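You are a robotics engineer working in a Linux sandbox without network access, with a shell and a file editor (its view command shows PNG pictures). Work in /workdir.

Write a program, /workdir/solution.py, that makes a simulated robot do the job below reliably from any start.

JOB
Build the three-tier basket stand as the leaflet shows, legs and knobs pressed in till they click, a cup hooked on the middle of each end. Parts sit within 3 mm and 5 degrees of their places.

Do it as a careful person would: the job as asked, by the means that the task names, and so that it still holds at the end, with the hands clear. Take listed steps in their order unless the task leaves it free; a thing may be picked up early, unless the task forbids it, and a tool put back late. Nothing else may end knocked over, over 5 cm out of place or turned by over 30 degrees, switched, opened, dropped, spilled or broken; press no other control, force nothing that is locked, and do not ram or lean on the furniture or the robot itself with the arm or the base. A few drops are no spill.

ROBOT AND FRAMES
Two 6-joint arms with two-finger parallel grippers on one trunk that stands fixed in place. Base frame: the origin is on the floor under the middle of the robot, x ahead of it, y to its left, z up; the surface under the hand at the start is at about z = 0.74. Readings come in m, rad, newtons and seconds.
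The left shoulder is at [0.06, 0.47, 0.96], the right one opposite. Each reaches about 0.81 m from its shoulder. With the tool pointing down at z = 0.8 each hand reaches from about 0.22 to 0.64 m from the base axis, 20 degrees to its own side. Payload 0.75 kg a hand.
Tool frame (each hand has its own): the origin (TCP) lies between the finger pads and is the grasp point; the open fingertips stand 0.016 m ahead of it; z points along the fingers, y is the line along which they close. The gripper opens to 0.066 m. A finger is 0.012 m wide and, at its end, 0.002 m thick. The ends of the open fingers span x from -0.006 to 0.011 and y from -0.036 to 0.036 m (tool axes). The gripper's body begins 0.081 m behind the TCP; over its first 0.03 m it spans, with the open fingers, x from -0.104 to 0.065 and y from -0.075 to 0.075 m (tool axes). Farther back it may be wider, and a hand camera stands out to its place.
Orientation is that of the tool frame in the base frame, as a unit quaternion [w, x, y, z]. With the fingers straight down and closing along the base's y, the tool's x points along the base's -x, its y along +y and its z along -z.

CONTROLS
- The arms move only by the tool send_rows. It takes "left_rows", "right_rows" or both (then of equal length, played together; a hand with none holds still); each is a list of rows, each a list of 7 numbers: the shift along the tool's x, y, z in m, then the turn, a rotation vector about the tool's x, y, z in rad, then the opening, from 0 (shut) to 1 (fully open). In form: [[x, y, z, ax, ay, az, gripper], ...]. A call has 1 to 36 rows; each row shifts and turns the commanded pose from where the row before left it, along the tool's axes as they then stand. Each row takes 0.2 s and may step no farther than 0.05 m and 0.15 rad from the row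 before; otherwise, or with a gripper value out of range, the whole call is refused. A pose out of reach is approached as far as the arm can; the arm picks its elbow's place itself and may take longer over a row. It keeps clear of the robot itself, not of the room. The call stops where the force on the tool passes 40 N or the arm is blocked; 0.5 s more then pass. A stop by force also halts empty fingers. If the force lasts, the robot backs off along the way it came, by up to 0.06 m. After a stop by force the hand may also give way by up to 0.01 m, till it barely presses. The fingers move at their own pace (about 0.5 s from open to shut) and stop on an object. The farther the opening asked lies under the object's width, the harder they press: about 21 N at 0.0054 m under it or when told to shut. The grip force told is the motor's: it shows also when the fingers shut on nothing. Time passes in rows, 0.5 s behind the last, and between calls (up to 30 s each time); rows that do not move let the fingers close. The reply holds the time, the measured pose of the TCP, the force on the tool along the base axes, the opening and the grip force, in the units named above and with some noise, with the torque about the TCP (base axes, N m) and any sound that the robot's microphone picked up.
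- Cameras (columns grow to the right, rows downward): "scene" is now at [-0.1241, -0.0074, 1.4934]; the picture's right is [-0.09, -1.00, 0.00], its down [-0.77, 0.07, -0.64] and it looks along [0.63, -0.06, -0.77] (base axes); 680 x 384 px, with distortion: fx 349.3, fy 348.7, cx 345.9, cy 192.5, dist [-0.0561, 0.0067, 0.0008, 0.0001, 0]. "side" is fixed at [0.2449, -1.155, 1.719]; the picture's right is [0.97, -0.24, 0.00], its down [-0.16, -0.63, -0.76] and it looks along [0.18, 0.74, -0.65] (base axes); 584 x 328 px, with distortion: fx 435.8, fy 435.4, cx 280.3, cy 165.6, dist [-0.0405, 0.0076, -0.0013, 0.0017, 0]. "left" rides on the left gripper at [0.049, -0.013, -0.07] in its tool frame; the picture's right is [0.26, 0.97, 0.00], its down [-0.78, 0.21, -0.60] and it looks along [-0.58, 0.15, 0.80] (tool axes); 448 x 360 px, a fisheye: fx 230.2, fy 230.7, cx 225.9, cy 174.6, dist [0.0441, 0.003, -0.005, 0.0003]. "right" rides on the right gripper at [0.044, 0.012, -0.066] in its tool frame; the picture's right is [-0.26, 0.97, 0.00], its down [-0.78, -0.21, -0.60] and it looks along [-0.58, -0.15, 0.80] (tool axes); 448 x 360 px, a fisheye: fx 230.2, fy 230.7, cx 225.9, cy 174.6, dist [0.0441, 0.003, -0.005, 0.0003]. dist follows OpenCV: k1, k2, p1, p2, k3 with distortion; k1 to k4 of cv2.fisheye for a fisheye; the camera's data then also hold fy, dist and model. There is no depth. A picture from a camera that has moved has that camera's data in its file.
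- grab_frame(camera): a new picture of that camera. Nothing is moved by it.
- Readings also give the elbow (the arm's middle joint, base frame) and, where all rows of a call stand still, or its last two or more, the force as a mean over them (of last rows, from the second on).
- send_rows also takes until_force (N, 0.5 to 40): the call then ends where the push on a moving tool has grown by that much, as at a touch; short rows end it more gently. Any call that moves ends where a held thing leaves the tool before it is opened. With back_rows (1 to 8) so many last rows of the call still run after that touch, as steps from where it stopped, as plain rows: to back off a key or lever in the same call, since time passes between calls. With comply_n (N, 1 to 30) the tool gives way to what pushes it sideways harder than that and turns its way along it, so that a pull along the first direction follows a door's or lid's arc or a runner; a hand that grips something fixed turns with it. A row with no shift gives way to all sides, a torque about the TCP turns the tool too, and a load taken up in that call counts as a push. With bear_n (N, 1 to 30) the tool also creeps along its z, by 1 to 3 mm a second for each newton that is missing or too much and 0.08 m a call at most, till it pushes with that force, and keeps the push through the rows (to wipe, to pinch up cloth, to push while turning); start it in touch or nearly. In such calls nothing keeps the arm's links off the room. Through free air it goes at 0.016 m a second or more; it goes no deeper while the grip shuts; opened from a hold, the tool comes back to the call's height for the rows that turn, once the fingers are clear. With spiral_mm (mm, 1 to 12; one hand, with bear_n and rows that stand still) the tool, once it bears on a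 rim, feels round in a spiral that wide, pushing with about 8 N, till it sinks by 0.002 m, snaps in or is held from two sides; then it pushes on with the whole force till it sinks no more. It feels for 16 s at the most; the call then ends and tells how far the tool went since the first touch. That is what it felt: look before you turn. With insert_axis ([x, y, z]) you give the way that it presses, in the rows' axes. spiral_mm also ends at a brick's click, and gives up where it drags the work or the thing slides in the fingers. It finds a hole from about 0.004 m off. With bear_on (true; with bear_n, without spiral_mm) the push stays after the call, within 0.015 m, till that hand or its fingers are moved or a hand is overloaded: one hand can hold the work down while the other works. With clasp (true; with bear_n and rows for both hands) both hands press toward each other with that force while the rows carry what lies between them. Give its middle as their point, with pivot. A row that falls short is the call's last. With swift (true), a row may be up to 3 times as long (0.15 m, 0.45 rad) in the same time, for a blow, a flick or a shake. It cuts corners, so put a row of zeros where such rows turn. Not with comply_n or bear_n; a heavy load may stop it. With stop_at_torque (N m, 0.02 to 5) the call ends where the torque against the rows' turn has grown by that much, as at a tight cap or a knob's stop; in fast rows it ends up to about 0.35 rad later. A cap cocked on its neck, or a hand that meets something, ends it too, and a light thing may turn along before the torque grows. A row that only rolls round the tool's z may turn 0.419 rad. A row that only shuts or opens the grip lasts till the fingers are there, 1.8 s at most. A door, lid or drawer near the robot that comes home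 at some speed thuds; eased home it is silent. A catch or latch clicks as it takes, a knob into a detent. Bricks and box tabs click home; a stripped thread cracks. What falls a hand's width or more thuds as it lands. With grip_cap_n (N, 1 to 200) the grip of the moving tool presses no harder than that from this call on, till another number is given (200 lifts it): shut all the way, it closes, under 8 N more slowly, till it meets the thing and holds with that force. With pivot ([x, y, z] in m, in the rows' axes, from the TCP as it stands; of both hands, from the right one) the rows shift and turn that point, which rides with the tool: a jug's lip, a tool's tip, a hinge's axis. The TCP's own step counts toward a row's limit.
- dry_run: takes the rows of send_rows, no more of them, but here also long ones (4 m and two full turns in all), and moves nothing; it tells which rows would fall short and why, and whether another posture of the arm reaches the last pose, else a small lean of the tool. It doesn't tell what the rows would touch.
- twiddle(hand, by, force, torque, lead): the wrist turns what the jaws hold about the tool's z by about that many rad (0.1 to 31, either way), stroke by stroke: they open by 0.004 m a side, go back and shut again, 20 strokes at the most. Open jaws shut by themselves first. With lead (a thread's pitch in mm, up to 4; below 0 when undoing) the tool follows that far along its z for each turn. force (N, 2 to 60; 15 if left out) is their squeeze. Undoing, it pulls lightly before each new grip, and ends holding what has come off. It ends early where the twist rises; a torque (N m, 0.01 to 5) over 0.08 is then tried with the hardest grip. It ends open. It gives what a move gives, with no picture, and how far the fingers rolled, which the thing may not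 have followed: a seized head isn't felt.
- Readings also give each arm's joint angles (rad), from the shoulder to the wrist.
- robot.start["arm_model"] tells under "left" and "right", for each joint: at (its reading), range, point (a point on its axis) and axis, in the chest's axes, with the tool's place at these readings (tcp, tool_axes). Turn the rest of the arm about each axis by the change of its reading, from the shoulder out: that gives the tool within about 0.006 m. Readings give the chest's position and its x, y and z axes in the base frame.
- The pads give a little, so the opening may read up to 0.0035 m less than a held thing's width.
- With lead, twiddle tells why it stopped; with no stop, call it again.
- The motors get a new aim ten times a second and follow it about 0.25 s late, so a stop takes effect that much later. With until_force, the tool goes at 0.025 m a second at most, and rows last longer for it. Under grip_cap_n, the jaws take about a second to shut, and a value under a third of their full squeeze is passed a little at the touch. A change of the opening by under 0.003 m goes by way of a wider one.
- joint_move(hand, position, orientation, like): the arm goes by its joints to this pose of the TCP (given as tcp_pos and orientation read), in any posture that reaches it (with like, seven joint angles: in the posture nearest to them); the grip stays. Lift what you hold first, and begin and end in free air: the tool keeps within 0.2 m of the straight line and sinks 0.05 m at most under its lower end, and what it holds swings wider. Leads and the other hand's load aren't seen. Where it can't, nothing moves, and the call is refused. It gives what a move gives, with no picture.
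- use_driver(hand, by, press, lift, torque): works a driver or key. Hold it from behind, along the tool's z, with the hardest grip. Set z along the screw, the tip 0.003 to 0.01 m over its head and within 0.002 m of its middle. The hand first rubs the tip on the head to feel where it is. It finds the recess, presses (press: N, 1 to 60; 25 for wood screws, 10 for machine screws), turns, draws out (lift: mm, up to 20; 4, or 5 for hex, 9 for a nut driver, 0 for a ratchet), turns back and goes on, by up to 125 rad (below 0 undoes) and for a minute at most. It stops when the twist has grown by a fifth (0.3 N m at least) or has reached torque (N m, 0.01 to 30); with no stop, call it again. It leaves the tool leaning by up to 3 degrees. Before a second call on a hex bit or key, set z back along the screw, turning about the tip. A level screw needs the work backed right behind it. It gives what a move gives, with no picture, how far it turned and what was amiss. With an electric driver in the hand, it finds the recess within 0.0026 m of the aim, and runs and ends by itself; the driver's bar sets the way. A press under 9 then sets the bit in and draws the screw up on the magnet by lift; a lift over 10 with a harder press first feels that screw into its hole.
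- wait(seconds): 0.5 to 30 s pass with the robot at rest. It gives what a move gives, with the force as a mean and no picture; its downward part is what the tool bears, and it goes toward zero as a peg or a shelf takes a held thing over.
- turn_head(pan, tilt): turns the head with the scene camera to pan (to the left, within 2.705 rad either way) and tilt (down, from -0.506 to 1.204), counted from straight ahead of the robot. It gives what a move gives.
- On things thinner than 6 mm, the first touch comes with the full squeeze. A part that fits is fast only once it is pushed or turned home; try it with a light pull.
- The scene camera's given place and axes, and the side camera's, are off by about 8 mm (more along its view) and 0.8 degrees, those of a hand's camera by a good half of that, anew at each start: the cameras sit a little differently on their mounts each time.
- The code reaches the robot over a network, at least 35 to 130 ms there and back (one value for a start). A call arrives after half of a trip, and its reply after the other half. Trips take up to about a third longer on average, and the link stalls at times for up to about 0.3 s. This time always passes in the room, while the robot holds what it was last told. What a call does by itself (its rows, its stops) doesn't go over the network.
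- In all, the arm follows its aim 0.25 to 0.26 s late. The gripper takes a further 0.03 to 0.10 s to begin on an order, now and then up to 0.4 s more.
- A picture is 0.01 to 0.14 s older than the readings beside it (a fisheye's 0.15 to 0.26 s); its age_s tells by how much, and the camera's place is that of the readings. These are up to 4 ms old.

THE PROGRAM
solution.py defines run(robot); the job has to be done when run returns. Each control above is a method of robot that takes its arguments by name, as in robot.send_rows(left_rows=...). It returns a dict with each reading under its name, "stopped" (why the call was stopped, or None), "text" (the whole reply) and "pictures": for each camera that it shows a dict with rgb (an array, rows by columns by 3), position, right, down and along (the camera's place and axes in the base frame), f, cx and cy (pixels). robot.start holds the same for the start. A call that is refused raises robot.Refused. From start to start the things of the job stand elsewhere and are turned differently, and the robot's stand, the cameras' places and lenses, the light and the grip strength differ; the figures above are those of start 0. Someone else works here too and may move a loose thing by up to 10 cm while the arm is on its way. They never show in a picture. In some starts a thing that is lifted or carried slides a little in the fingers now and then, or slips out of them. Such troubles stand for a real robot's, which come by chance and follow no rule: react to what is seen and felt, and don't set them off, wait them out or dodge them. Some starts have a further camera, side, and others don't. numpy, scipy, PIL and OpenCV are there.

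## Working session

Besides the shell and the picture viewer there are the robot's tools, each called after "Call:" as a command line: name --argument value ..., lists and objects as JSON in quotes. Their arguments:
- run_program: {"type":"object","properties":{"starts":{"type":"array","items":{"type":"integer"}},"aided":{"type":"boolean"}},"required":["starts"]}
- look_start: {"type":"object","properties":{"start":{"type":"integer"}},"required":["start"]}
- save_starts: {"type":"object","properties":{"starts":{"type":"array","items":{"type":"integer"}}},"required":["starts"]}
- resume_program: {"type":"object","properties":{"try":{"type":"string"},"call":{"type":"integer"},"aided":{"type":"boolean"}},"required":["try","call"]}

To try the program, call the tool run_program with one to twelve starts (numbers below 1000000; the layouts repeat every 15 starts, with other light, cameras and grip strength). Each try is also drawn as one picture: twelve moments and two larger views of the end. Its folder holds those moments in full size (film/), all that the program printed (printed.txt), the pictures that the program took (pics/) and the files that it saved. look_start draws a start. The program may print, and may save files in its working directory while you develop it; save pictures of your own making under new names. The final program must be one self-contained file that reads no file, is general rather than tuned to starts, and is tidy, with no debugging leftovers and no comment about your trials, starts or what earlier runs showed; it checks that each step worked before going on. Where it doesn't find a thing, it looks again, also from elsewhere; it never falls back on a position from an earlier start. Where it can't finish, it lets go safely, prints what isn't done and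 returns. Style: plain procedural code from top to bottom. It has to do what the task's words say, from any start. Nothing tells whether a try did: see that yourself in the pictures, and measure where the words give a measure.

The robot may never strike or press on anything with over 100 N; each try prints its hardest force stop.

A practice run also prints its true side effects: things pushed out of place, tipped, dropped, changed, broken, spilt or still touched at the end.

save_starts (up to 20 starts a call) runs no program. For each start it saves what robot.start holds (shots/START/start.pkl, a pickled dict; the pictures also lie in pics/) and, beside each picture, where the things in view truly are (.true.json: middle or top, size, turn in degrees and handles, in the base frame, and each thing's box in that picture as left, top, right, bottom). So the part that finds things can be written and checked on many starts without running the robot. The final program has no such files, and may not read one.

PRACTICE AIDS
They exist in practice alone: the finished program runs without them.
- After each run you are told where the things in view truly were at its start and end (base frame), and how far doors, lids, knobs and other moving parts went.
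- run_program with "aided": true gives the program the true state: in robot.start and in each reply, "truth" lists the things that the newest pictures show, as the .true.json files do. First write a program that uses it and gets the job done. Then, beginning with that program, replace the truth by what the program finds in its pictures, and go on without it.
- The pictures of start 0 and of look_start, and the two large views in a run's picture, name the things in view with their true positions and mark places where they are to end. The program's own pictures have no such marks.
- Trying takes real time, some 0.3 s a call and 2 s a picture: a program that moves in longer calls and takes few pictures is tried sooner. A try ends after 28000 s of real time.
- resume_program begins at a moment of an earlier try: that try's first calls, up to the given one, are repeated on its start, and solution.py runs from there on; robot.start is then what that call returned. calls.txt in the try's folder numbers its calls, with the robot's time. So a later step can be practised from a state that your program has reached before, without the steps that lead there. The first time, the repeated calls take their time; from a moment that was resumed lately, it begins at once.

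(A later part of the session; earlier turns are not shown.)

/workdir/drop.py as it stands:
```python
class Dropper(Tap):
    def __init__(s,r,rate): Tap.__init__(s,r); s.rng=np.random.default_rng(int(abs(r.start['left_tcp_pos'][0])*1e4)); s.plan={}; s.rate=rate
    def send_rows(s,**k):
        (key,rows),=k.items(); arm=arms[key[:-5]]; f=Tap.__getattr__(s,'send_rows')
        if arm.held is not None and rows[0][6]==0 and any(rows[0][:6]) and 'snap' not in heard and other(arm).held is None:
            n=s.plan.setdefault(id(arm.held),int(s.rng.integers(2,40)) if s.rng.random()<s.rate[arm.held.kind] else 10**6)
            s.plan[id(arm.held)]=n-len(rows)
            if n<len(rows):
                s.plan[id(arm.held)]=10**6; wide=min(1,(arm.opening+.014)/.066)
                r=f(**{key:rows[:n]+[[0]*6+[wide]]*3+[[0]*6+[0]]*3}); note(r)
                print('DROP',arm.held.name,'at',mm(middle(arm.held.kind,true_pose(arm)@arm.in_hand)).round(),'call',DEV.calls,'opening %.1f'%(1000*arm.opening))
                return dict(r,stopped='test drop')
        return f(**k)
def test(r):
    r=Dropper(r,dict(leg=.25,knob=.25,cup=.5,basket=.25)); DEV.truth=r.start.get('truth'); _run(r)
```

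Call:
run_program --starts '[39,40,41,42,43,44,45,46,47,48,49,50]' --aided true

```text
start 39: the program ran to its end; ended at 742 s after 419 calls; force stops 0; side effects: none; picture: runs/040_start39/film.png
truly, at the start (base frame, m): yellow tier basket middle [0.469, 0.213, 0.766], turned 104.0 degrees; green tier basket middle [0.449, -0.404, 0.766], turned -124.0 degrees; hook-on cup middle [0.639, -0.572, 0.765], turned 105.0 degrees; hook-on cup middle [0.483, 0.038, 0.771], turned 110.0 degrees; push-in leg middle [0.615, -0.015, 0.793], turned -90.0 degrees; push-in leg middle [0.615, 0.032, 0.793], turned -90.0 degrees; push-in leg middle [0.615, 0.079, 0.793], turned -90.0 degrees; push-in leg middle [0.615, 0.126, 0.793], turned -90.0 degrees; push-in leg middle [0.615, -0.305, 0.793], turned -90.0 degrees; push-in leg middle [0.615, -0.352, 0.793], turned -90.0 degrees; push-in leg middle [0.615, -0.399, 0.793], turned -90.0 degrees; push-in leg middle [0.615, -0.446, 0.793], turned -90.0 degrees; corner knob middle [0.448, -0.156, 0.764], turned 0.0 degrees; corner knob middle [0.369, -0.01, 0.764], turned 167.0 degrees; corner knob middle [0.35, 0.056, 0.755], turned 147.0 degrees; corner knob middle [0.454, -0.064, 0.764], turned -144.0 degrees
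truly, at the end (base frame, m): yellow tier basket middle [0.554, -0.157, 0.862], turned 92.0 degrees; green tier basket middle [0.555, -0.157, 0.957], turned -88.0 degrees; hook-on cup middle [0.638, -0.567, 0.762], turned 103.0 degrees; hook-on cup middle [0.483, 0.038, 0.771], turned 110.0 degrees; push-in leg middle [0.612, -0.065, 0.815], turned -70.0 degrees; push-in leg middle [0.491, -0.068, 0.815], turned -159.0 degrees; push-in leg middle [0.491, -0.068, 0.91], turned -100.0 degrees; push-in leg middle [0.612, -0.065, 0.91], turned -67.0 degrees; push-in leg middle [0.618, -0.245, 0.815], turned -15.0 degrees; push-in leg middle [0.497, -0.249, 0.815], turned -127.0 degrees; push-in leg middle [0.618, -0.246, 0.91], turned -30.0 degrees; push-in leg middle [0.497, -0.249, 0.91], turned -58.0 degrees; corner knob middle [0.448, -0.156, 0.764], turned 0.0 degrees; corner knob middle [0.369, -0.01, 0.764], turned 167.0 degrees; corner knob middle [0.35, 0.056, 0.755], turned 147.0 degrees; corner knob middle [0.454, -0.064, 0.764], turned -144.0 degrees
DROP leg at [ 492. -256.  828.] call 145 opening 14.4
146 Again, since the right arm was stopped: test drop.
DROP green basket at [ 557. -158.  992.] call 407 opening 0.0
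408 Again, since the right arm was stopped: test drop.
419 Stopped, since the green basket isn't to be seen. Not done: the green basket, the knobs, the first cup, the second cup.
end call 419 t 741.9 cpu 73 MB 302

start 40: the program ran to its end; ended at 1123 s after 674 calls; force stops 0; side effects: none; picture: runs/040_start40/film.png
truly, at the start (base frame, m): yellow tier basket middle [0.356, 0.213, 0.766], turned -97.0 degrees; green tier basket middle [0.401, -0.415, 0.766], turned 7.0 degrees; hook-on cup middle [0.709, -0.418, 0.762], turned 124.0 degrees; hook-on cup middle [0.524, 0.237, 0.771], turned -65.0 degrees; push-in leg middle [0.565, 0.035, 0.793], turned -90.0 degrees; push-in leg middle [0.565, 0.082, 0.793], turned -90.0 degrees; push-in leg middle [0.565, 0.129, 0.793], turned -90.0 degrees; push-in leg middle [0.565, 0.176, 0.793], turned -90.0 degrees; push-in leg middle [0.565, -0.255, 0.793], turned -90.0 degrees; push-in leg middle [0.565, -0.302, 0.793], turned -90.0 degrees; push-in leg middle [0.565, -0.349, 0.793], turned -90.0 degrees; push-in leg middle [0.565, -0.396, 0.793], turned -90.0 degrees; corner knob middle [0.464, -0.25, 0.764], turned 123.0 degrees; corner knob middle [0.375, 0.068, 0.764], turned -136.0 degrees; corner knob middle [0.304, -0.036, 0.755], turned -62.0 degrees; corner knob middle [0.443, 0.081, 0.764], turned -171.0 degrees
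truly, at the end (base frame, m): yellow tier basket middle [0.511, -0.108, 0.862], turned -86.0 degrees; green tier basket middle [0.511, -0.108, 0.957], turned 94.0 degrees; hook-on cup middle [0.518, -0.223, 0.955], turned -86.0 degrees; hook-on cup middle [0.504, 0.007, 0.955], turned 94.0 degrees; push-in leg middle [0.566, -0.014, 0.815], turned -116.0 degrees; push-in leg middle [0.445, -0.021, 0.815], turned -77.0 degrees; push-in leg middle [0.445, -0.021, 0.91], turned -105.0 degrees; push-in leg middle [0.566, -0.014, 0.91], turned -26.0 degrees; push-in leg middle [0.577, -0.194, 0.815], turned -5.0 degrees; push-in leg middle [0.456, -0.202, 0.815], turned -126.0 degrees; push-in leg middle [0.577, -0.194, 0.91], turned 23.0 degrees; push-in leg middle [0.457, -0.202, 0.91], turned -86.0 degrees; corner knob middle [0.577, -0.195, 0.978], turned 49.0 degrees; corner knob middle [0.446, -0.021, 0.978], turned -104.0 degrees; corner knob middle [0.457, -0.202, 0.978], turned -88.0 degrees; corner knob middle [0.566, -0.014, 0.978], turned -99.0 degrees
DROP leg at [571. 181. 798.] call 239 opening 14.6
240 Again, since the left arm was stopped: test drop.
DROP knob at [ 468.  -85. 1040.] call 490 opening 0.0
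491 Again, since the right arm was stopped: test drop.
DROP cup at [455. 206. 792.] call 626 opening 49.0
627 Again, since the left arm was stopped: test drop.
end call 674 t 1122.6 cpu 93 MB 303

start 41: the program ran to its end; ended at 510 s after 278 calls; force stops 0; side effects: none; picture: runs/040_start41/film.png
truly, at the start (base frame, m): yellow tier basket middle [0.41, 0.145, 0.766], turned -90.0 degrees; green tier basket middle [0.403, -0.34, 0.766], turned 97.0 degrees; hook-on cup middle [0.541, -0.474, 0.771], turned 38.0 degrees; hook-on cup middle [0.524, 0.29, 0.768], turned -17.0 degrees; push-in leg middle [0.565, 0.035, 0.793], turned -90.0 degrees; push-in leg middle [0.565, 0.082, 0.793], turned -90.0 degrees; push-in leg middle [0.565, 0.129, 0.793], turned -90.0 degrees; push-in leg middle [0.565, 0.176, 0.793], turned -90.0 degrees; push-in leg middle [0.565, -0.255, 0.793], turned -90.0 degrees; push-in leg middle [0.565, -0.302, 0.793], turned -90.0 degrees; push-in leg middle [0.565, -0.349, 0.793], turned -90.0 degrees; push-in leg middle [0.565, -0.396, 0.793], turned -90.0 degrees; corner knob middle [0.287, 0.069, 0.755], turned 90.0 degrees; corner knob middle [0.526, -0.326, 0.764], turned -80.0 degrees; corner knob middle [0.301, 0.102, 0.755], turned 169.0 degrees; corner knob middle [0.317, -0.156, 0.764], turned -178.0 degrees
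truly, at the end (base frame, m): yellow tier basket middle [0.501, -0.109, 0.862], turned -90.0 degrees; green tier basket middle [0.403, -0.34, 0.766], turned 97.0 degrees; hook-on cup middle [0.541, -0.474, 0.771], turned 38.0 degrees; hook-on cup middle [0.524, 0.29, 0.768], turned -17.0 degrees; push-in leg middle [0.562, -0.018, 0.815], turned -121.0 degrees; push-in leg middle [0.441, -0.019, 0.815], turned -80.0 degrees; push-in leg middle [0.626, 0.148, 0.749], turned 174.0 degrees; push-in leg middle [0.565, 0.176, 0.793], turned -90.0 degrees; push-in leg middle [0.562, -0.199, 0.815], turned -9.0 degrees; push-in leg middle [0.441, -0.2, 0.815], turned -120.0 degrees; push-in leg middle [0.565, -0.349, 0.793], turned -90.0 degrees; push-in leg middle [0.565, -0.396, 0.793], turned -90.0 degrees; corner knob middle [0.287, 0.069, 0.755], turned 90.0 degrees; corner knob middle [0.526, -0.326, 0.764], turned -80.0 degrees; corner knob middle [0.301, 0.102, 0.755], turned 169.0 degrees; corner knob middle [0.317, -0.156, 0.764], turned -178.0 degrees
DROP leg at [561. 123. 872.] call 231 opening 0.0
232 Again, since the left arm was stopped: test drop.
277 Stopped, since no hand can bring the leg to its place. Not done: the upper legs, the green basket, the knobs, the first cup, the second cup.
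end call 278 t 510.2 cpu 106 MB 301

start 42: the program ran to its end; ended at 1317 s after 751 calls; force stops 0; side effects: none; picture: runs/040_start42/film.png
truly, at the start (base frame, m): yellow tier basket middle [0.408, 0.111, 0.766], turned -170.0 degrees; green tier basket middle [0.434, -0.406, 0.766], turned 82.0 degrees; hook-on cup middle [0.583, -0.502, 0.769], turned -85.0 degrees; hook-on cup middle [0.594, 0.251, 0.771], turned -140.0 degrees; push-in leg middle [0.565, 0.035, 0.793], turned -90.0 degrees; push-in leg middle [0.565, 0.082, 0.793], turned -90.0 degrees; push-in leg middle [0.565, 0.129, 0.793], turned -90.0 degrees; push-in leg middle [0.565, 0.176, 0.793], turned -90.0 degrees; push-in leg middle [0.565, -0.255, 0.793], turned -90.0 degrees; push-in leg middle [0.565, -0.302, 0.793], turned -90.0 degrees; push-in leg middle [0.565, -0.349, 0.793], turned -90.0 degrees; push-in leg middle [0.565, -0.396, 0.793], turned -90.0 degrees; corner knob middle [0.397, -0.185, 0.764], turned -163.0 degrees; corner knob middle [0.39, -0.266, 0.764], turned 129.0 degrees; corner knob middle [0.444, -0.246, 0.764], turned -91.0 degrees; corner knob middle [0.392, -0.099, 0.764], turned 98.0 degrees
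truly, at the end (base frame, m): yellow tier basket middle [0.507, -0.098, 0.862], turned -90.0 degrees; green tier basket middle [0.507, -0.098, 0.957], turned -89.0 degrees; hook-on cup middle [0.508, -0.213, 0.955], turned -89.0 degrees; hook-on cup middle [0.506, 0.017, 0.955], turned 91.0 degrees; push-in leg middle [0.566, -0.008, 0.815], turned -122.0 degrees; push-in leg middle [0.446, -0.008, 0.815], turned -69.0 degrees; push-in leg middle [0.445, -0.008, 0.91], turned -110.0 degrees; push-in leg middle [0.566, -0.007, 0.91], turned -70.0 degrees; push-in leg middle [0.568, -0.189, 0.815], turned -8.0 degrees; push-in leg middle [0.447, -0.189, 0.815], turned -130.0 degrees; push-in leg middle [0.447, -0.189, 0.91], turned -151.0 degrees; push-in leg middle [0.568, -0.188, 0.91], turned -130.0 degrees; corner knob middle [0.566, -0.007, 0.979], turned -54.0 degrees; corner knob middle [0.447, -0.189, 0.978], turned -148.0 degrees; corner knob middle [0.568, -0.188, 0.978], turned -160.0 degrees; corner knob middle [0.446, -0.008, 0.978], turned 169.0 degrees
DROP leg at [ 436. -195.  837.] call 151 opening 14.6
152 Again, since the right arm was stopped: test drop.
DROP yellow basket at [ 504. -104.  879.] call 220 opening 2.0
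221 Again, since the right arm was stopped: test drop.
DROP leg at [ 448. -188.  941.] call 321 opening 0.0
322 Again, since the right arm was stopped: test drop.
497 Again, since the knob didn't click.
513 Again, since the knob didn't click.
529 Again, since the knob didn't click.
DROP knob at [ 392. -263.  768.] call 650 opening 18.7
651 Again, since the right arm was stopped: test drop.
end call 751 t 1316.7 cpu 149 MB 303

start 43: the program ran to its end; ended at 1137 s after 649 calls; force stops 0; side effects: none; picture: runs/040_start43/film.png
truly, at the start (base frame, m): yellow tier basket middle [0.35, 0.224, 0.766], turned 77.0 degrees; green tier basket middle [0.367, -0.376, 0.766], turned 88.0 degrees; hook-on cup middle [0.58, -0.388, 0.768], turned 71.0 degrees; hook-on cup middle [0.334, 0.051, 0.771], turned 79.0 degrees; push-in leg middle [0.515, 0.085, 0.793], turned -90.0 degrees; push-in leg middle [0.515, 0.132, 0.793], turned -90.0 degrees; push-in leg middle [0.515, 0.179, 0.793], turned -90.0 degrees; push-in leg middle [0.515, 0.226, 0.793], turned -90.0 degrees; push-in leg middle [0.515, -0.205, 0.793], turned -90.0 degrees; push-in leg middle [0.515, -0.252, 0.793], turned -90.0 degrees; push-in leg middle [0.515, -0.299, 0.793], turned -90.0 degrees; push-in leg middle [0.515, -0.346, 0.793], turned -90.0 degrees; corner knob middle [0.351, -0.04, 0.764], turned 127.0 degrees; corner knob middle [0.246, -0.226, 0.755], turned 84.0 degrees; corner knob middle [0.25, -0.267, 0.755], turned 85.0 degrees; corner knob middle [0.27, -0.182, 0.764], turned -80.0 degrees
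truly, at the end (base frame, m): yellow tier basket middle [0.463, -0.075, 0.862], turned -89.0 degrees; green tier basket middle [0.463, -0.075, 0.957], turned -90.0 degrees; hook-on cup middle [0.542, -0.309, 0.779], turned -19.0 degrees; hook-on cup middle [0.461, 0.04, 0.955], turned 90.0 degrees; push-in leg middle [0.522, 0.017, 0.815], turned -59.0 degrees; push-in leg middle [0.401, 0.015, 0.815], turned -60.0 degrees; push-in leg middle [0.401, 0.015, 0.91], turned -120.0 degrees; push-in leg middle [0.522, 0.016, 0.91], turned -50.0 degrees; push-in leg middle [0.524, -0.164, 0.815], turned 1.0 degrees; push-in leg middle [0.403, -0.166, 0.815], turned -119.0 degrees; push-in leg middle [0.403, -0.166, 0.91], turned -109.0 degrees; push-in leg middle [0.524, -0.165, 0.91], turned -150.0 degrees; corner knob middle [0.523, 0.016, 0.978], turned 108.0 degrees; corner knob middle [0.403, -0.166, 0.978], turned -125.0 degrees; corner knob middle [0.524, -0.165, 0.978], turned -65.0 degrees; corner knob middle [0.402, 0.015, 0.978], turned -148.0 degrees
DROP leg at [ 517. -249.  834.] call 140 opening 9.5
141 Again, since the right arm was stopped: test drop.
DROP leg at [392.  30. 834.] call 202 opening 14.5
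203 Again, since the left arm was stopped: test drop.
DROP knob at [ 430. -142. 1049.] call 505 opening 0.0
506 Again, since the right arm was stopped: test drop.
559 Again, since the cup isn't where it was.
DROP cup at [ 527. -273.  942.] call 628 opening 0.0
629 Again, since the right arm was stopped: test drop.
648 Stopped, since no hand can bring the cup to its place. Not done: the second cup.
end call 649 t 1136.7 cpu 125 MB 299

start 44: the program ran to its end; ended at 1121 s after 649 calls; force stops 0; side effects: none; picture: runs/040_start44/film.png
truly, at the start (base frame, m): yellow tier basket middle [0.423, 0.171, 0.766], turned -104.0 degrees; green tier basket middle [0.429, -0.396, 0.766], turned 105.0 degrees; hook-on cup middle [0.66, -0.56, 0.762], turned 134.0 degrees; hook-on cup middle [0.596, 0.289, 0.768], turned 150.0 degrees; push-in leg middle [0.565, 0.035, 0.793], turned -90.0 degrees; push-in leg middle [0.565, 0.082, 0.793], turned -90.0 degrees; push-in leg middle [0.565, 0.129, 0.793], turned -90.0 degrees; push-in leg middle [0.565, 0.176, 0.793], turned -90.0 degrees; push-in leg middle [0.565, -0.255, 0.793], turned -90.0 degrees; push-in leg middle [0.565, -0.302, 0.793], turned -90.0 degrees; push-in leg middle [0.565, -0.349, 0.793], turned -90.0 degrees; push-in leg middle [0.565, -0.396, 0.793], turned -90.0 degrees; corner knob middle [0.599, -0.129, 0.764], turned 146.0 degrees; corner knob middle [0.312, -0.233, 0.764], turned -170.0 degrees; corner knob middle [0.358, 0.023, 0.764], turned 45.0 degrees; corner knob middle [0.293, -0.337, 0.755], turned -116.0 degrees
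truly, at the end (base frame, m): yellow tier basket middle [0.508, -0.104, 0.862], turned -86.0 degrees; green tier basket middle [0.508, -0.104, 0.957], turned -86.0 degrees; hook-on cup middle [0.66, -0.56, 0.762], turned 134.0 degrees; hook-on cup middle [0.651, 0.203, 0.759], turned 97.0 degrees; push-in leg middle [0.562, -0.009, 0.815], turned -117.0 degrees; push-in leg middle [0.441, -0.018, 0.815], turned -78.0 degrees; push-in leg middle [0.562, -0.009, 0.91], turned -145.0 degrees; push-in leg middle [0.441, -0.018, 0.91], turned -85.0 degrees; push-in leg middle [0.454, -0.198, 0.815], turned -96.0 degrees; push-in leg middle [0.575, -0.19, 0.815], turned -156.0 degrees; push-in leg middle [0.454, -0.199, 0.91], turned -35.0 degrees; push-in leg middle [0.575, -0.19, 0.91], turned -116.0 degrees; corner knob middle [0.574, -0.19, 0.978], turned 173.0 degrees; corner knob middle [0.441, -0.018, 0.978], turned 114.0 degrees; corner knob middle [0.561, -0.009, 0.978], turned -1.0 degrees; corner knob middle [0.454, -0.199, 0.978], turned 101.0 degrees
DROP leg at [ 568. -253.  803.] call 159 opening 14.6
160 Again, since the right arm was stopped: test drop.
DROP yellow basket at [ 502. -108.  878.] call 230 opening 2.2
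231 Again, since the left arm was stopped: test drop.
437 Again, since the knob didn't click.
455 Again, since the knob didn't click.
478 Again, since the knob missed its hole.
DROP cup at [592. 236. 849.] call 628 opening 0.0
629 Again, since the left arm was stopped: test drop.
648 Stopped, since no hand can bring the cup to its place. Not done: the first cup, the second cup.
end call 649 t 1121.3 cpu 106 MB 301

start 45: the program ran to its end; ended at 1348 s after 794 calls; force stops 0; side effects: none; picture: runs/040_start45/film.png
truly, at the start (base frame, m): yellow tier basket middle [0.403, 0.241, 0.766], turned -47.0 degrees; green tier basket middle [0.41, -0.365, 0.766], turned -90.0 degrees; hook-on cup middle [0.508, -0.568, 0.762], turned -168.0 degrees; hook-on cup middle [0.662, 0.276, 0.762], turned -15.0 degrees; push-in leg middle [0.565, 0.035, 0.793], turned -90.0 degrees; push-in leg middle [0.565, 0.082, 0.793], turned -90.0 degrees; push-in leg middle [0.565, 0.129, 0.793], turned -90.0 degrees; push-in leg middle [0.565, 0.176, 0.793], turned -90.0 degrees; push-in leg middle [0.565, -0.255, 0.793], turned -90.0 degrees; push-in leg middle [0.565, -0.302, 0.793], turned -90.0 degrees; push-in leg middle [0.565, -0.349, 0.793], turned -90.0 degrees; push-in leg middle [0.565, -0.396, 0.793], turned -90.0 degrees; corner knob middle [0.597, -0.101, 0.764], turned -159.0 degrees; corner knob middle [0.311, -0.243, 0.764], turned -24.0 degrees; corner knob middle [0.448, 0.022, 0.764], turned -152.0 degrees; corner knob middle [0.401, -0.062, 0.764], turned 9.0 degrees
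truly, at the end (base frame, m): yellow tier basket middle [0.499, -0.118, 0.862], turned -88.0 degrees; green tier basket middle [0.499, -0.117, 0.957], turned -88.0 degrees; hook-on cup middle [0.503, -0.232, 0.955], turned -88.0 degrees; hook-on cup middle [0.496, -0.003, 0.955], turned 92.0 degrees; push-in leg middle [0.557, -0.026, 0.815], turned -119.0 degrees; push-in leg middle [0.436, -0.029, 0.815], turned -79.0 degrees; push-in leg middle [0.436, -0.029, 0.91], turned -94.0 degrees; push-in leg middle [0.557, -0.025, 0.91], turned -38.0 degrees; push-in leg middle [0.441, -0.21, 0.815], turned -108.0 degrees; push-in leg middle [0.562, -0.207, 0.815], turned -109.0 degrees; push-in leg middle [0.441, -0.21, 0.91], turned -88.0 degrees; push-in leg middle [0.562, -0.206, 0.91], turned -129.0 degrees; corner knob middle [0.436, -0.029, 0.978], turned -96.0 degrees; corner knob middle [0.442, -0.21, 0.978], turned 52.0 degrees; corner knob middle [0.557, -0.025, 0.978], turned -109.0 degrees; corner knob middle [0.563, -0.206, 0.978], turned 30.0 degrees
DROP green basket at [ 461. -328. 1014.] call 382 opening 0.0
383 Again, since the right arm was stopped: test drop.
392 Again, since the green basket isn't where it was.
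546 Again, since the knob didn't click.
562 Again, since the knob didn't click.
578 Again, since the knob didn't click.
DROP cup at [536. 353. 778.] call 651 opening 0.0
652 Again, since the left arm was stopped: test drop.
DROP cup at [ 551. -441.  859.] call 742 opening 0.0
743 Again, since the right arm was stopped: test drop.
end call 794 t 1347.9 cpu 120 MB 302

start 46: the program ran to its end; ended at 1458 s after 806 calls; force stops 0; side effects: none; picture: runs/040_start46/film.png
truly, at the start (base frame, m): yellow tier basket middle [0.41, 0.145, 0.766], turned -90.0 degrees; green tier basket middle [0.392, -0.332, 0.766], turned 12.0 degrees; hook-on cup middle [0.557, -0.58, 0.762], turned -173.0 degrees; hook-on cup middle [0.548, 0.298, 0.767], turned -43.0 degrees; push-in leg middle [0.565, 0.035, 0.793], turned -90.0 degrees; push-in leg middle [0.565, 0.082, 0.793], turned -90.0 degrees; push-in leg middle [0.565, 0.129, 0.793], turned -90.0 degrees; push-in leg middle [0.565, 0.176, 0.793], turned -90.0 degrees; push-in leg middle [0.565, -0.255, 0.793], turned -90.0 degrees; push-in leg middle [0.565, -0.302, 0.793], turned -90.0 degrees; push-in leg middle [0.565, -0.349, 0.793], turned -90.0 degrees; push-in leg middle [0.565, -0.396, 0.793], turned -90.0 degrees; corner knob middle [0.35, -0.105, 0.764], turned 98.0 degrees; corner knob middle [0.303, 0.129, 0.755], turned 156.0 degrees; corner knob middle [0.294, -0.065, 0.755], turned 50.0 degrees; corner knob middle [0.378, -0.142, 0.764], turned 16.0 degrees
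truly, at the end (base frame, m): yellow tier basket middle [0.5, -0.108, 0.862], turned -90.0 degrees; green tier basket middle [0.5, -0.107, 0.957], turned -90.0 degrees; hook-on cup middle [0.501, -0.222, 0.955], turned -90.0 degrees; hook-on cup middle [0.499, 0.007, 0.955], turned 90.0 degrees; push-in leg middle [0.559, -0.017, 0.815], turned -117.0 degrees; push-in leg middle [0.438, -0.018, 0.815], turned -80.0 degrees; push-in leg middle [0.439, -0.018, 0.91], turned 78.0 degrees; push-in leg middle [0.56, -0.017, 0.91], turned -50.0 degrees; push-in leg middle [0.44, -0.199, 0.815], turned -100.0 degrees; push-in leg middle [0.561, -0.198, 0.815], turned -159.0 degrees; push-in leg middle [0.44, -0.199, 0.91], turned -39.0 degrees; push-in leg middle [0.561, -0.198, 0.91], turned -119.0 degrees; corner knob middle [0.439, -0.017, 0.978], turned -142.0 degrees; corner knob middle [0.56, -0.017, 0.978], turned 22.0 degrees; corner knob middle [0.44, -0.198, 0.978], turned -53.0 degrees; corner knob middle [0.561, -0.197, 0.978], turned 57.0 degrees
DROP yellow basket at [410. 148. 800.] call 200 opening 0.0
201 Again, since the right arm was stopped: test drop.
211 Again, since the yellow basket isn't where it was.
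DROP leg at [439.  -3. 982.] call 322 opening 0.0
323 Again, since the left arm was stopped: test drop.
DROP knob at [ 463.   32. 1060.] call 449 opening 0.0
450 Again, since the left arm was stopped: test drop.
DROP knob at [296. -61. 784.] call 574 opening 0.0
575 Again, since the right arm was stopped: test drop.
DROP cup at [536. 332. 786.] call 661 opening 49.0
662 Again, since the left arm was stopped: test drop.
DROP cup at [ 562. -581.  786.] call 717 opening 0.0
718 Again, since the right arm was stopped: test drop.
end call 806 t 1457.8 cpu 149 MB 300

start 47: the program ran to its end; ended at 357 s after 186 calls; force stops 0; side effects: none; picture: runs/040_start47/film.png
truly, at the start (base frame, m): yellow tier basket middle [0.373, 0.116, 0.766], turned 88.0 degrees; green tier basket middle [0.391, -0.454, 0.766], turned -175.0 degrees; hook-on cup middle [0.366, -0.257, 0.771], turned -36.0 degrees; hook-on cup middle [0.522, 0.359, 0.762], turned 54.0 degrees; push-in leg middle [0.565, 0.035, 0.793], turned -90.0 degrees; push-in leg middle [0.565, 0.082, 0.793], turned -90.0 degrees; push-in leg middle [0.565, 0.129, 0.793], turned -90.0 degrees; push-in leg middle [0.565, 0.176, 0.793], turned -90.0 degrees; push-in leg middle [0.565, -0.255, 0.793], turned -90.0 degrees; push-in leg middle [0.565, -0.302, 0.793], turned -90.0 degrees; push-in leg middle [0.565, -0.349, 0.793], turned -90.0 degrees; push-in leg middle [0.565, -0.396, 0.793], turned -90.0 degrees; corner knob middle [0.304, -0.229, 0.755], turned 17.0 degrees; corner knob middle [0.604, -0.243, 0.764], turned 10.0 degrees; corner knob middle [0.389, -0.163, 0.764], turned -36.0 degrees; corner knob middle [0.481, 0.044, 0.764], turned -155.0 degrees
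truly, at the end (base frame, m): yellow tier basket middle [0.373, 0.116, 0.766], turned 88.0 degrees; green tier basket middle [0.391, -0.454, 0.766], turned -175.0 degrees; hook-on cup middle [0.366, -0.257, 0.771], turned -36.0 degrees; hook-on cup middle [0.522, 0.359, 0.762], turned 54.0 degrees; push-in leg middle [0.563, -0.02, 0.815], turned -121.0 degrees; push-in leg middle [0.565, 0.082, 0.793], turned -90.0 degrees; push-in leg middle [0.565, 0.129, 0.793], turned -90.0 degrees; push-in leg middle [0.565, 0.176, 0.793], turned -90.0 degrees; push-in leg middle [0.466, -0.073, 0.762], turned 135.0 degrees; push-in leg middle [0.562, -0.201, 0.815], turned -13.0 degrees; push-in leg middle [0.441, -0.201, 0.815], turned -10.0 degrees; push-in leg middle [0.565, -0.396, 0.793], turned -90.0 degrees; corner knob middle [0.304, -0.229, 0.755], turned 17.0 degrees; corner knob middle [0.604, -0.243, 0.764], turned 11.0 degrees; corner knob middle [0.389, -0.163, 0.764], turned -36.0 degrees; corner knob middle [0.481, 0.044, 0.764], turned -155.0 degrees
DROP leg at [ 570. -199.  846.] call 87 opening 0.0
88 Again, since the right arm was stopped: test drop.
185 Stopped, since no hand can bring the leg to its place. Not done: the lower legs, the yellow basket, the upper legs, the green basket, the knobs, the first cup, the second cup.
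end call 186 t 356.8 cpu 83 MB 300

start 48: the program ran to its end; ended at 598 s after 340 calls; force stops 0; side effects: none; picture: runs/040_start48/film.png
truly, at the start (base frame, m): yellow tier basket middle [0.418, 0.218, 0.766], turned 81.0 degrees; green tier basket middle [0.41, -0.353, 0.766], turned 139.0 degrees; hook-on cup middle [0.615, -0.459, 0.762], turned -48.0 degrees; hook-on cup middle [0.675, 0.354, 0.762], turned -82.0 degrees; push-in leg middle [0.565, 0.085, 0.793], turned -90.0 degrees; push-in leg middle [0.565, 0.132, 0.793], turned -90.0 degrees; push-in leg middle [0.565, 0.179, 0.793], turned -90.0 degrees; push-in leg middle [0.565, 0.226, 0.793], turned -90.0 degrees; push-in leg middle [0.565, -0.205, 0.793], turned -90.0 degrees; push-in leg middle [0.565, -0.252, 0.793], turned -90.0 degrees; push-in leg middle [0.565, -0.299, 0.793], turned -90.0 degrees; push-in leg middle [0.565, -0.346, 0.793], turned -90.0 degrees; corner knob middle [0.299, 0.166, 0.755], turned 67.0 degrees; corner knob middle [0.331, 0.066, 0.764], turned -176.0 degrees; corner knob middle [0.3, 0.117, 0.755], turned -5.0 degrees; corner knob middle [0.608, -0.057, 0.764], turned -64.0 degrees
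truly, at the end (base frame, m): yellow tier basket middle [0.504, -0.061, 0.862], turned 89.0 degrees; green tier basket middle [0.41, -0.353, 0.766], turned 139.0 degrees; hook-on cup middle [0.615, -0.459, 0.762], turned -48.0 degrees; hook-on cup middle [0.675, 0.354, 0.762], turned -82.0 degrees; push-in leg middle [0.565, 0.028, 0.815], turned -130.0 degrees; push-in leg middle [0.444, 0.03, 0.815], turned -61.0 degrees; push-in leg middle [0.565, 0.028, 0.91], turned -140.0 degrees; push-in leg middle [0.525, 0.077, 0.758], turned 73.0 degrees; push-in leg middle [0.563, -0.153, 0.815], turned -17.0 degrees; push-in leg middle [0.442, -0.151, 0.815], turned -130.0 degrees; push-in leg middle [0.565, -0.299, 0.793], turned -90.0 degrees; push-in leg middle [0.563, -0.153, 0.91], turned -131.0 degrees; corner knob middle [0.299, 0.166, 0.755], turned 67.0 degrees; corner knob middle [0.331, 0.066, 0.764], turned -176.0 degrees; corner knob middle [0.3, 0.117, 0.755], turned -5.0 degrees; corner knob middle [0.348, -0.192, 0.764], turned -142.0 degrees
DROP leg at [478.  55. 978.] call 267 opening 0.0
268 Again, since the left arm was stopped: test drop.
339 Stopped, since no hand can bring the leg to its place. Not done: the upper legs, the green basket, the knobs, the first cup, the second cup.
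end call 340 t 598.2 cpu 83 MB 301

start 49: the program ran to its end; ended at 980 s after 613 calls; force stops 0; side effects: none; picture: runs/040_start49/film.png
truly, at the start (base frame, m): yellow tier basket middle [0.36, 0.095, 0.766], turned -90.0 degrees; green tier basket middle [0.308, -0.488, 0.766], turned -90.0 degrees; hook-on cup middle [0.542, -0.593, 0.762], turned 23.0 degrees; hook-on cup middle [0.517, 0.209, 0.771], turned -67.0 degrees; push-in leg middle [0.515, -0.015, 0.793], turned -90.0 degrees; push-in leg middle [0.515, 0.032, 0.793], turned -90.0 degrees; push-in leg middle [0.515, 0.079, 0.793], turned -90.0 degrees; push-in leg middle [0.515, 0.126, 0.793], turned -90.0 degrees; push-in leg middle [0.515, -0.305, 0.793], turned -90.0 degrees; push-in leg middle [0.515, -0.352, 0.793], turned -90.0 degrees; push-in leg middle [0.515, -0.399, 0.793], turned -90.0 degrees; push-in leg middle [0.515, -0.446, 0.793], turned -90.0 degrees; corner knob middle [0.46, 0.067, 0.764], turned -117.0 degrees; corner knob middle [0.263, -0.114, 0.764], turned 16.0 degrees; corner knob middle [0.467, -0.384, 0.764], turned 4.0 degrees; corner knob middle [0.336, -0.125, 0.764], turned -16.0 degrees
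truly, at the end (base frame, m): yellow tier basket middle [0.453, -0.161, 0.862], turned -90.0 degrees; green tier basket middle [0.453, -0.16, 0.957], turned 90.0 degrees; hook-on cup middle [0.452, -0.275, 0.955], turned -90.0 degrees; hook-on cup middle [0.454, -0.045, 0.955], turned 90.0 degrees; push-in leg middle [0.513, -0.071, 0.815], turned -110.0 degrees; push-in leg middle [0.392, -0.07, 0.815], turned -70.0 degrees; push-in leg middle [0.513, -0.07, 0.91], turned -160.0 degrees; push-in leg middle [0.392, -0.07, 0.91], turned -139.0 degrees; push-in leg middle [0.392, -0.251, 0.815], turned -140.0 degrees; push-in leg middle [0.513, -0.252, 0.815], turned -120.0 degrees; push-in leg middle [0.392, -0.251, 0.91], turned -50.0 degrees; push-in leg middle [0.513, -0.251, 0.91], turned -148.0 degrees; corner knob middle [0.513, -0.07, 0.978], turned 164.0 degrees; corner knob middle [0.392, -0.07, 0.978], turned -24.0 degrees; corner knob middle [0.513, -0.251, 0.978], turned 83.0 degrees; corner knob middle [0.392, -0.251, 0.978], turned 105.0 degrees
DROP cup at [510. 256. 824.] call 502 opening 0.0
503 Again, since the left arm was stopped: test drop.
end call 613 t 979.8 cpu 98 MB 299

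start 50: the program ran to its end; ended at 427 s after 219 calls; force stops 0; side effects: none; picture: runs/040_start50/film.png
truly, at the start (base frame, m): yellow tier basket middle [0.396, 0.298, 0.766], turned 118.0 degrees; green tier basket middle [0.41, -0.265, 0.766], turned -90.0 degrees; hook-on cup middle [0.52, -0.4, 0.77], turned -167.0 degrees; hook-on cup middle [0.638, 0.363, 0.767], turned -77.0 degrees; push-in leg middle [0.565, 0.135, 0.793], turned -90.0 degrees; push-in leg middle [0.565, 0.182, 0.793], turned -90.0 degrees; push-in leg middle [0.565, 0.229, 0.793], turned -90.0 degrees; push-in leg middle [0.565, 0.276, 0.793], turned -90.0 degrees; push-in leg middle [0.565, -0.155, 0.793], turned -90.0 degrees; push-in leg middle [0.565, -0.202, 0.793], turned -90.0 degrees; push-in leg middle [0.565, -0.249, 0.793], turned -90.0 degrees; push-in leg middle [0.565, -0.296, 0.793], turned -90.0 degrees; corner knob middle [0.298, -0.229, 0.755], turned 8.0 degrees; corner knob middle [0.29, 0.13, 0.755], turned 24.0 degrees; corner knob middle [0.522, 0.131, 0.764], turned -115.0 degrees; corner knob middle [0.51, -0.142, 0.764], turned 161.0 degrees
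truly, at the end (base frame, m): yellow tier basket middle [0.396, 0.298, 0.766], turned 118.0 degrees; green tier basket middle [0.42, -0.236, 0.766], turned -90.0 degrees; hook-on cup middle [0.52, -0.4, 0.769], turned -167.0 degrees; hook-on cup middle [0.638, 0.363, 0.767], turned -78.0 degrees; push-in leg middle [0.565, 0.135, 0.793], turned -90.0 degrees; push-in leg middle [0.558, 0.079, 0.815], turned -62.0 degrees; push-in leg middle [0.565, 0.229, 0.793], turned -90.0 degrees; push-in leg middle [0.565, 0.276, 0.793], turned -90.0 degrees; push-in leg middle [0.404, -0.067, 0.758], turned 18.0 degrees; push-in leg middle [0.549, -0.102, 0.815], turned -123.0 degrees; push-in leg middle [0.565, -0.249, 0.793], turned -90.0 degrees; push-in leg middle [0.565, -0.296, 0.793], turned -90.0 degrees; corner knob middle [0.298, -0.229, 0.755], turned 8.0 degrees; corner knob middle [0.29, 0.13, 0.755], turned 24.0 degrees; corner knob middle [0.522, 0.131, 0.764], turned -115.0 degrees; corner knob middle [0.51, -0.142, 0.764], turned 161.0 degrees
DROP leg at [445. -93. 840.] call 150 opening 14.5
151 Again, since the right arm was stopped: test drop.
171 Again, since the leg didn't click.
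188 Again, since the leg didn't click.
218 Stopped, since no hand can bring the leg to its place. Not done: the lower legs, the yellow basket, the upper legs, the green basket, the knobs, the first cup, the second cup.
end call 219 t 427.4 cpu 80 MB 301
```

```bash
cd /workdir; sed -n '/^\[4[7-9][0-9]\]/p;/^\[5[0-9][0-9]\]/p' runs/040_start42/dev.txt | grep -v 'lineup' | cut -c1-130 | head -75
```

```text
[470] relocate knob 0.59 [ 0.5  0.9  0.6  0.  -0.  -0. ]
[473] advance [-1.5 -0.8  0.8] F[-3. -1.  2.]
[474] advance [-0.3 -1.   0.4] F[-3. -0.  2.]
[475] advance [ 0.8  0.2 -1.1] F[-3. -1.  2.]
[476] advance [ 0.7 -1.5 -0.2] F[-1. -0.  2.]
[479] grip 18.4 [ 2.8 -0.6  0.2]
[481] load knob 0.44 [-1.2  0.2 -1.3 -0.3 -0.1  0.3] true [ 3.  -2.5 -0.1] tilt 0/0
[485] load knob 0.45 [-1.8  0.2 -0.4 -0.1  0.3  0. ] true [ 1.9 -1.8  0.4] tilt 0/0
[488] advance [-0.6 -0.1  0.1] F[ 1. -1. -0.]
[489] advance [-0.1 -0.3  0.6] F[1. 0. 2.]
[490] advance [-0.2  0.3  0.2] F[ 0. -0.  2.]
[491] advance [0.3 0.5 0.3] F[2. 0. 2.]
[492] advance [ 0.1 -0.4  0.9] F[6. 0. 1.]
[492] enter [ 0.4 -0.3  2.9] F[3.8 4.1 1.4] set()
[493] press [0.5 0.3 2.6] F[1.2 0.8 6.4] set()
[494] press [-0.6 -0.3  2.5] F[-1.5 -1.   7.6] set()
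[495] press [-0.5 -0.3  2.3] F[ 0.2 -0.5 12.2] set()
[501] load knob 0.45 [-0.9  0.3 -0.8 -0.1  0.3 -0. ] true [ 1.6 -1.3  0.6] tilt 0/0
[504] advance [-0.7 -0.1 -1.3] F[5. 0. 2.]
[505] advance [ 0.8 -0.6  0. ] F[2. 0. 2.]
[506] advance [-0.3  0.9  1.1] F[-2.  0.  0.]
[507] advance [-0.9 -0.6 -1.8] F[4. 1. 2.]
[508] advance [-0.1 -0.5  1.7] F[-7.  0. -2.]
[508] enter [ 0.3 -0.6  3.7] F[-5.8 -4.7 -2.4] set()
[509] press [-0.7 -0.8  2.5] F[0.  1.3 2.4] set()
[510] press [-0.7 -0.8  2.3] F[1.  1.1 6.3] set()
[511] press [-0.7 -0.8  2.1] F[-1.7 -1.4  8.9] set()
[517] load knob 0.52 [-1.3  0.1  0.  -0.1  0.3  0.1] true [ 1.5 -2.   0.2] tilt 1/0
[520] advance [0.6 0.2 1.2] F[ 0. -0.  2.]
[521] advance [0.7 0.4 1.2] F[-0.  1.  2.]
[522] advance [-0.1  0.3  2.8] F[ 2. -0.  2.]
[523] advance [0.3 0.3 2.9] F[ 5. -0.  2.]
[524] advance [0.2 0.4 1.2] F[0. 0. 1.]
[524] enter [-0.1  0.5  3.2] F[-0.1  0.4  1.1] set()
[525] press [-0.   0.2  2.2] F[1.2 1.7 4.9] set()
[526] press [-0.   0.2  2.1] F[1.8 2.1 8.1] set()
[527] press [-0.1  0.1  2. ] F[ 5.   4.8 13.3] set()
[531] load knob 0.54 [-1.  -0.1 -1.1  0.   0.1 -0. ] true [ 3.9 -2.2 -0.8] tilt 1/0
[533] advance [-0.6  0.2 -0.6] F[-7. -1.  2.]
[534] advance [-0.7  0.6  0. ] F[-7. -0.  1.]
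[535] advance [1.8 0.8 4. ] F[-0.  1.  0.]
[547] found knob 0.76[453. 104. 748.]/1 0.76[454. 104. 748.]/0 0.59x[388. -96. 749.]/0 0.29[ 538. -163.  942.]/0
[555] found knob 0.71[453. 104. 749.]/0 0.71[453. 104. 749.]/0 0.33[454. 103. 780.]/176
[555] plan knob at [453.1 104.3 749. ] left cost 1.23 tilt 0.8
[558] relocate knob 0.53 [ 0.2 -0.7 -0.1 -0.   0.   0. ]
[561] advance [0.2 0.2 0.7] F[-3. -1.  1.]
[562] advance [ 0.7  0.  -0.2] F[-3. -0.  2.]
[563] advance [-0.4  0.6 -1.4] F[-4. -0.  1.]
[564] advance [ 0.1 -0.6 -0.3] F[-1.  0.  1.]
[565] grip 18.0 [-0.9  1.   0.6]
[567] load knob 0.45 [-0.3  0.3 -1.6  0.1  0.2 -0.1] true [ 3.1 -3.4 -0.3] tilt 0/1
[571] load knob 0.38 [-1.   0.1 -1.   0.1  0.2 -0.1] true [ 2.7 -2.4 -0.6] tilt 1/0
[576] advance [-0.2  0.1 -0.2] F[2. 0. 1.]
[577] advance [-0.3 -0.1  2.3] F[ 2. -1.  2.]
[578] advance [-0.1 -0.4  3.2] F[-0.  0.  1.]
[579] advance [ 0.4 -0.1 -1.7] F[4. 0. 4.]
[580] advance [ 0.  -0.2  0.9] F[2. 1. 2.]
[580] enter [ 0.  -0.2  2.9] F[ 1.5 -0.7  2. ] set()
[581] press [-0.1 -0.2  2.8] F[ 3.8 -2.9  5.2] set()
[582] send_rows HEARD snap STOPPED None
[582] press [-0.3  0.8  2.3] F[ 2.3 -2.4  7.8] {'snap'}
[583] send_rows HEARD pop STOPPED None
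[585] done knob
[585] plan knob at [ 441.8 -244.   749. ] right cost 1.06 tilt 0.7
[588] relocate knob 0.64 [ 0.5 -0.8  0.   0.  -0.  -0. ]
[591] advance [-0.1 -0.3  0.6] F[-1.  1.  1.]
[592] advance [-2.3  0.3 -1.5] F[-4.  1.  2.]
[593] advance [ 0.8  1.2 -1. ] F[-2. -1.  1.]
[594] advance [-0.9 -0.6  0.7] F[-3.  1.  1.]
[595] grip 18.0 [-0.2 -0.   0.1]
[597] load knob 0.61 [-0.4  0.1 -0.6 -0.1  0.2  0. ] true [ 1.3 -1.5 -0.1] tilt 1/0
```

```bash
cd /workdir; grep -v 'lineup\|advance' runs/040_start44/dev.txt | sed -n '/^\[4[1-9][0-9]\]/p'  | cut -c1-130 | head -40; echo;  grep -v 'lineup\|advance' runs/040_start45/dev.txt | sed -n '/^\[5[2-9][0-9]\]/p;/^\[6[0-2][0-9]\]/p'  | cut -c1-130 | head -50
```

```text
[410] relocate knob 0.55 [-1.1 -0.3 -0.3  0.  -0.  -0. ]
[417] grip 18.4 [-0.8  0.4  1.2]
[419] load knob 0.55 [-0.8  0.2  0.7 -0.   0.1  0.1] true [ 0.  -1.  -1.2] tilt 0/0
[423] load knob 0.60 [-1.   0.4  1.8  0.1  0.2  0.1] true [-0.9 -0.2 -1.1] tilt 0/0
[431] stir [-2.1  1.3 -4. ] F[-8.  0. -1.]
[432] enter [0.1 2.  3.1] F[-0.2  0.4  0.1] set()
[433] press [-0.5  2.8  0.9] F[ 5.4 -5.5  3.4] set()
[434] press [-1.1  4.7  0.7] F[ 0.7 -0.2  4.5] set()
[435] press [-1.2  4.5  0.6] F[ 1.8 -2.   8.7] set()
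[441] load knob 0.54 [-0.6  0.2  0.9  0.1  0.2  0. ] true [ 0.1 -0.9 -1.4] tilt 0/0
[448] stir [-0.7  1.4 -7.2] F[-4.  1. -1.]
[450] enter [ 0.9 -0.   4.9] F[ 5.4 -5.1  1.2] set()
[451] press [0.1 2.5 1.8] F[-4.9  5.2 -0.1] set()
[452] press [0.7 1.9 1.6] F[-2.1  1.5  5.1] set()
[453] press [1.1 1.8 1.5] F[ 2.3 -2.9 11.5] set()
[459] load knob 0.54 [-0.4  0.4  1.2  0.1  0.2  0. ] true [-0.3 -1.1 -1.1] tilt 0/0
[467] stir [-2.6  1.4 -0.5] F[-7. -0. -2.]
[471] stir [-2.   2.1  0.3] F[-9.  1. -1.]
[474] stir [-2.   2.7  2.5] F[-8.  1. -1.]
[476] enter [ 1.9  3.2 10. ] F[0.3 1.8 2.5] set()
[480] load knob 0.54 [ 0.3  0.1  0.1 -0.1  0.3  0.2] true [ 0.4 -1.9 -0.5] tilt 1/0
[496] found knob 0.77[498.  36. 750.]/1 0.77[498.  36. 750.]/0 0.53x[ 312. -239.  747.]/0 0.18x[ 317. -228.  739.]/0

[525] grip 18.1 [-1.2 -0.5 -0. ]
[527] load knob 0.59 [-0.4 -0.5 -1.8 -0.   0.3  0.1] true [ 1.6 -0.8  1.5] tilt 1/0
[531] load knob 0.46 [-0.9  0.1 -2.9  0.3 -0.  -0.1] true [ 0.6 -0.5  1.9] tilt 8/0
[541] enter [0.2 0.5 4.9] F[-0.3 -0.6  5.2] set()
[542] press [-1.4 -1.3  2.2] F[-1.9  0.1  1.3] set()
[543] press [-1.2 -1.3  1.8] F[-0.6  0.9  9.6] set()
[544] press [-1.1 -1.7  1.6] F[-1.3  0.2 12.5] set()
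[550] load knob 0.36 [-2.9 -2.4 -2.7  0.3  0.1 -0.1] true [-0.2 -3.7  6.3] tilt 10/0
[557] enter [-0.4  2.4  4.5] F[0.2 1.5 4.8] set()
[558] press [-0.6  1.4  2.3] F[-0.1  1.   4.4] set()
[559] press [-0.4  1.3  1.8] F[0.8 1.7 9.8] set()
[560] press [-0.3  0.8  1.8] F[ 1.   1.6 13.4] set()
[566] load knob 0.29 [-2.1 -1.4 -3.8  0.1  0.  -0. ] true [ 1.3 -2.8  5.5] tilt 9/0
[573] enter [-1.1  2.1  2.5] F[-1.9  0.8  2.6] set()
[574] press [-1.2  2.   2.2] F[0.8 2.1 7.9] set()
[575] press [-1.   1.9  2.1] F[ 0.5  1.6 11.1] set()
[576] press [-0.6  1.1  1.6] F[ 0.7  3.4 15.9] set()
[580] load knob 0.22 [-2.  -1.8  0.2 -0.  -0.   0. ] true [ 3.8 -3.  10.2] tilt 9/0
[597] found knob 0.79[ 418. -300.  747.]/4 0.77[ 417. -301.  747.]/0 0.66[ 353. -143.  742.]/0 0.51[352. -92. 742.]/0
[605] found knob 0.71[ 417. -300.  746.]/0 0.71[ 417. -300.  746.]/0 0.40[ 417. -302.  780.]/172
[605] plan knob at [ 417.  -300.2  746.4] right cost 0.74 tilt 0.0
[608] relocate knob 0.60 [ 0.3 -0.1  0.1  0.   0.   0. ]
[615] grip 18.3 [-0.8 -1.6  0.7]
[617] load knob 0.39 [ 0.1  0.8 -2.2 -0.1  0.  -0. ] true [ 1.2 -0.6  1.3] tilt 1/0
[621] load knob 0.51 [-0.   0.3 -0.5 -0.1 -0.   0. ] true [0.4 0.1 0.9] tilt 0/0
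[628] enter [-0.  -0.6  3.2] F[1.  0.6 1.5] set()
[629] press [ 0.2 -0.7  2.4] F[0.2 0.5 2.6] set()
```

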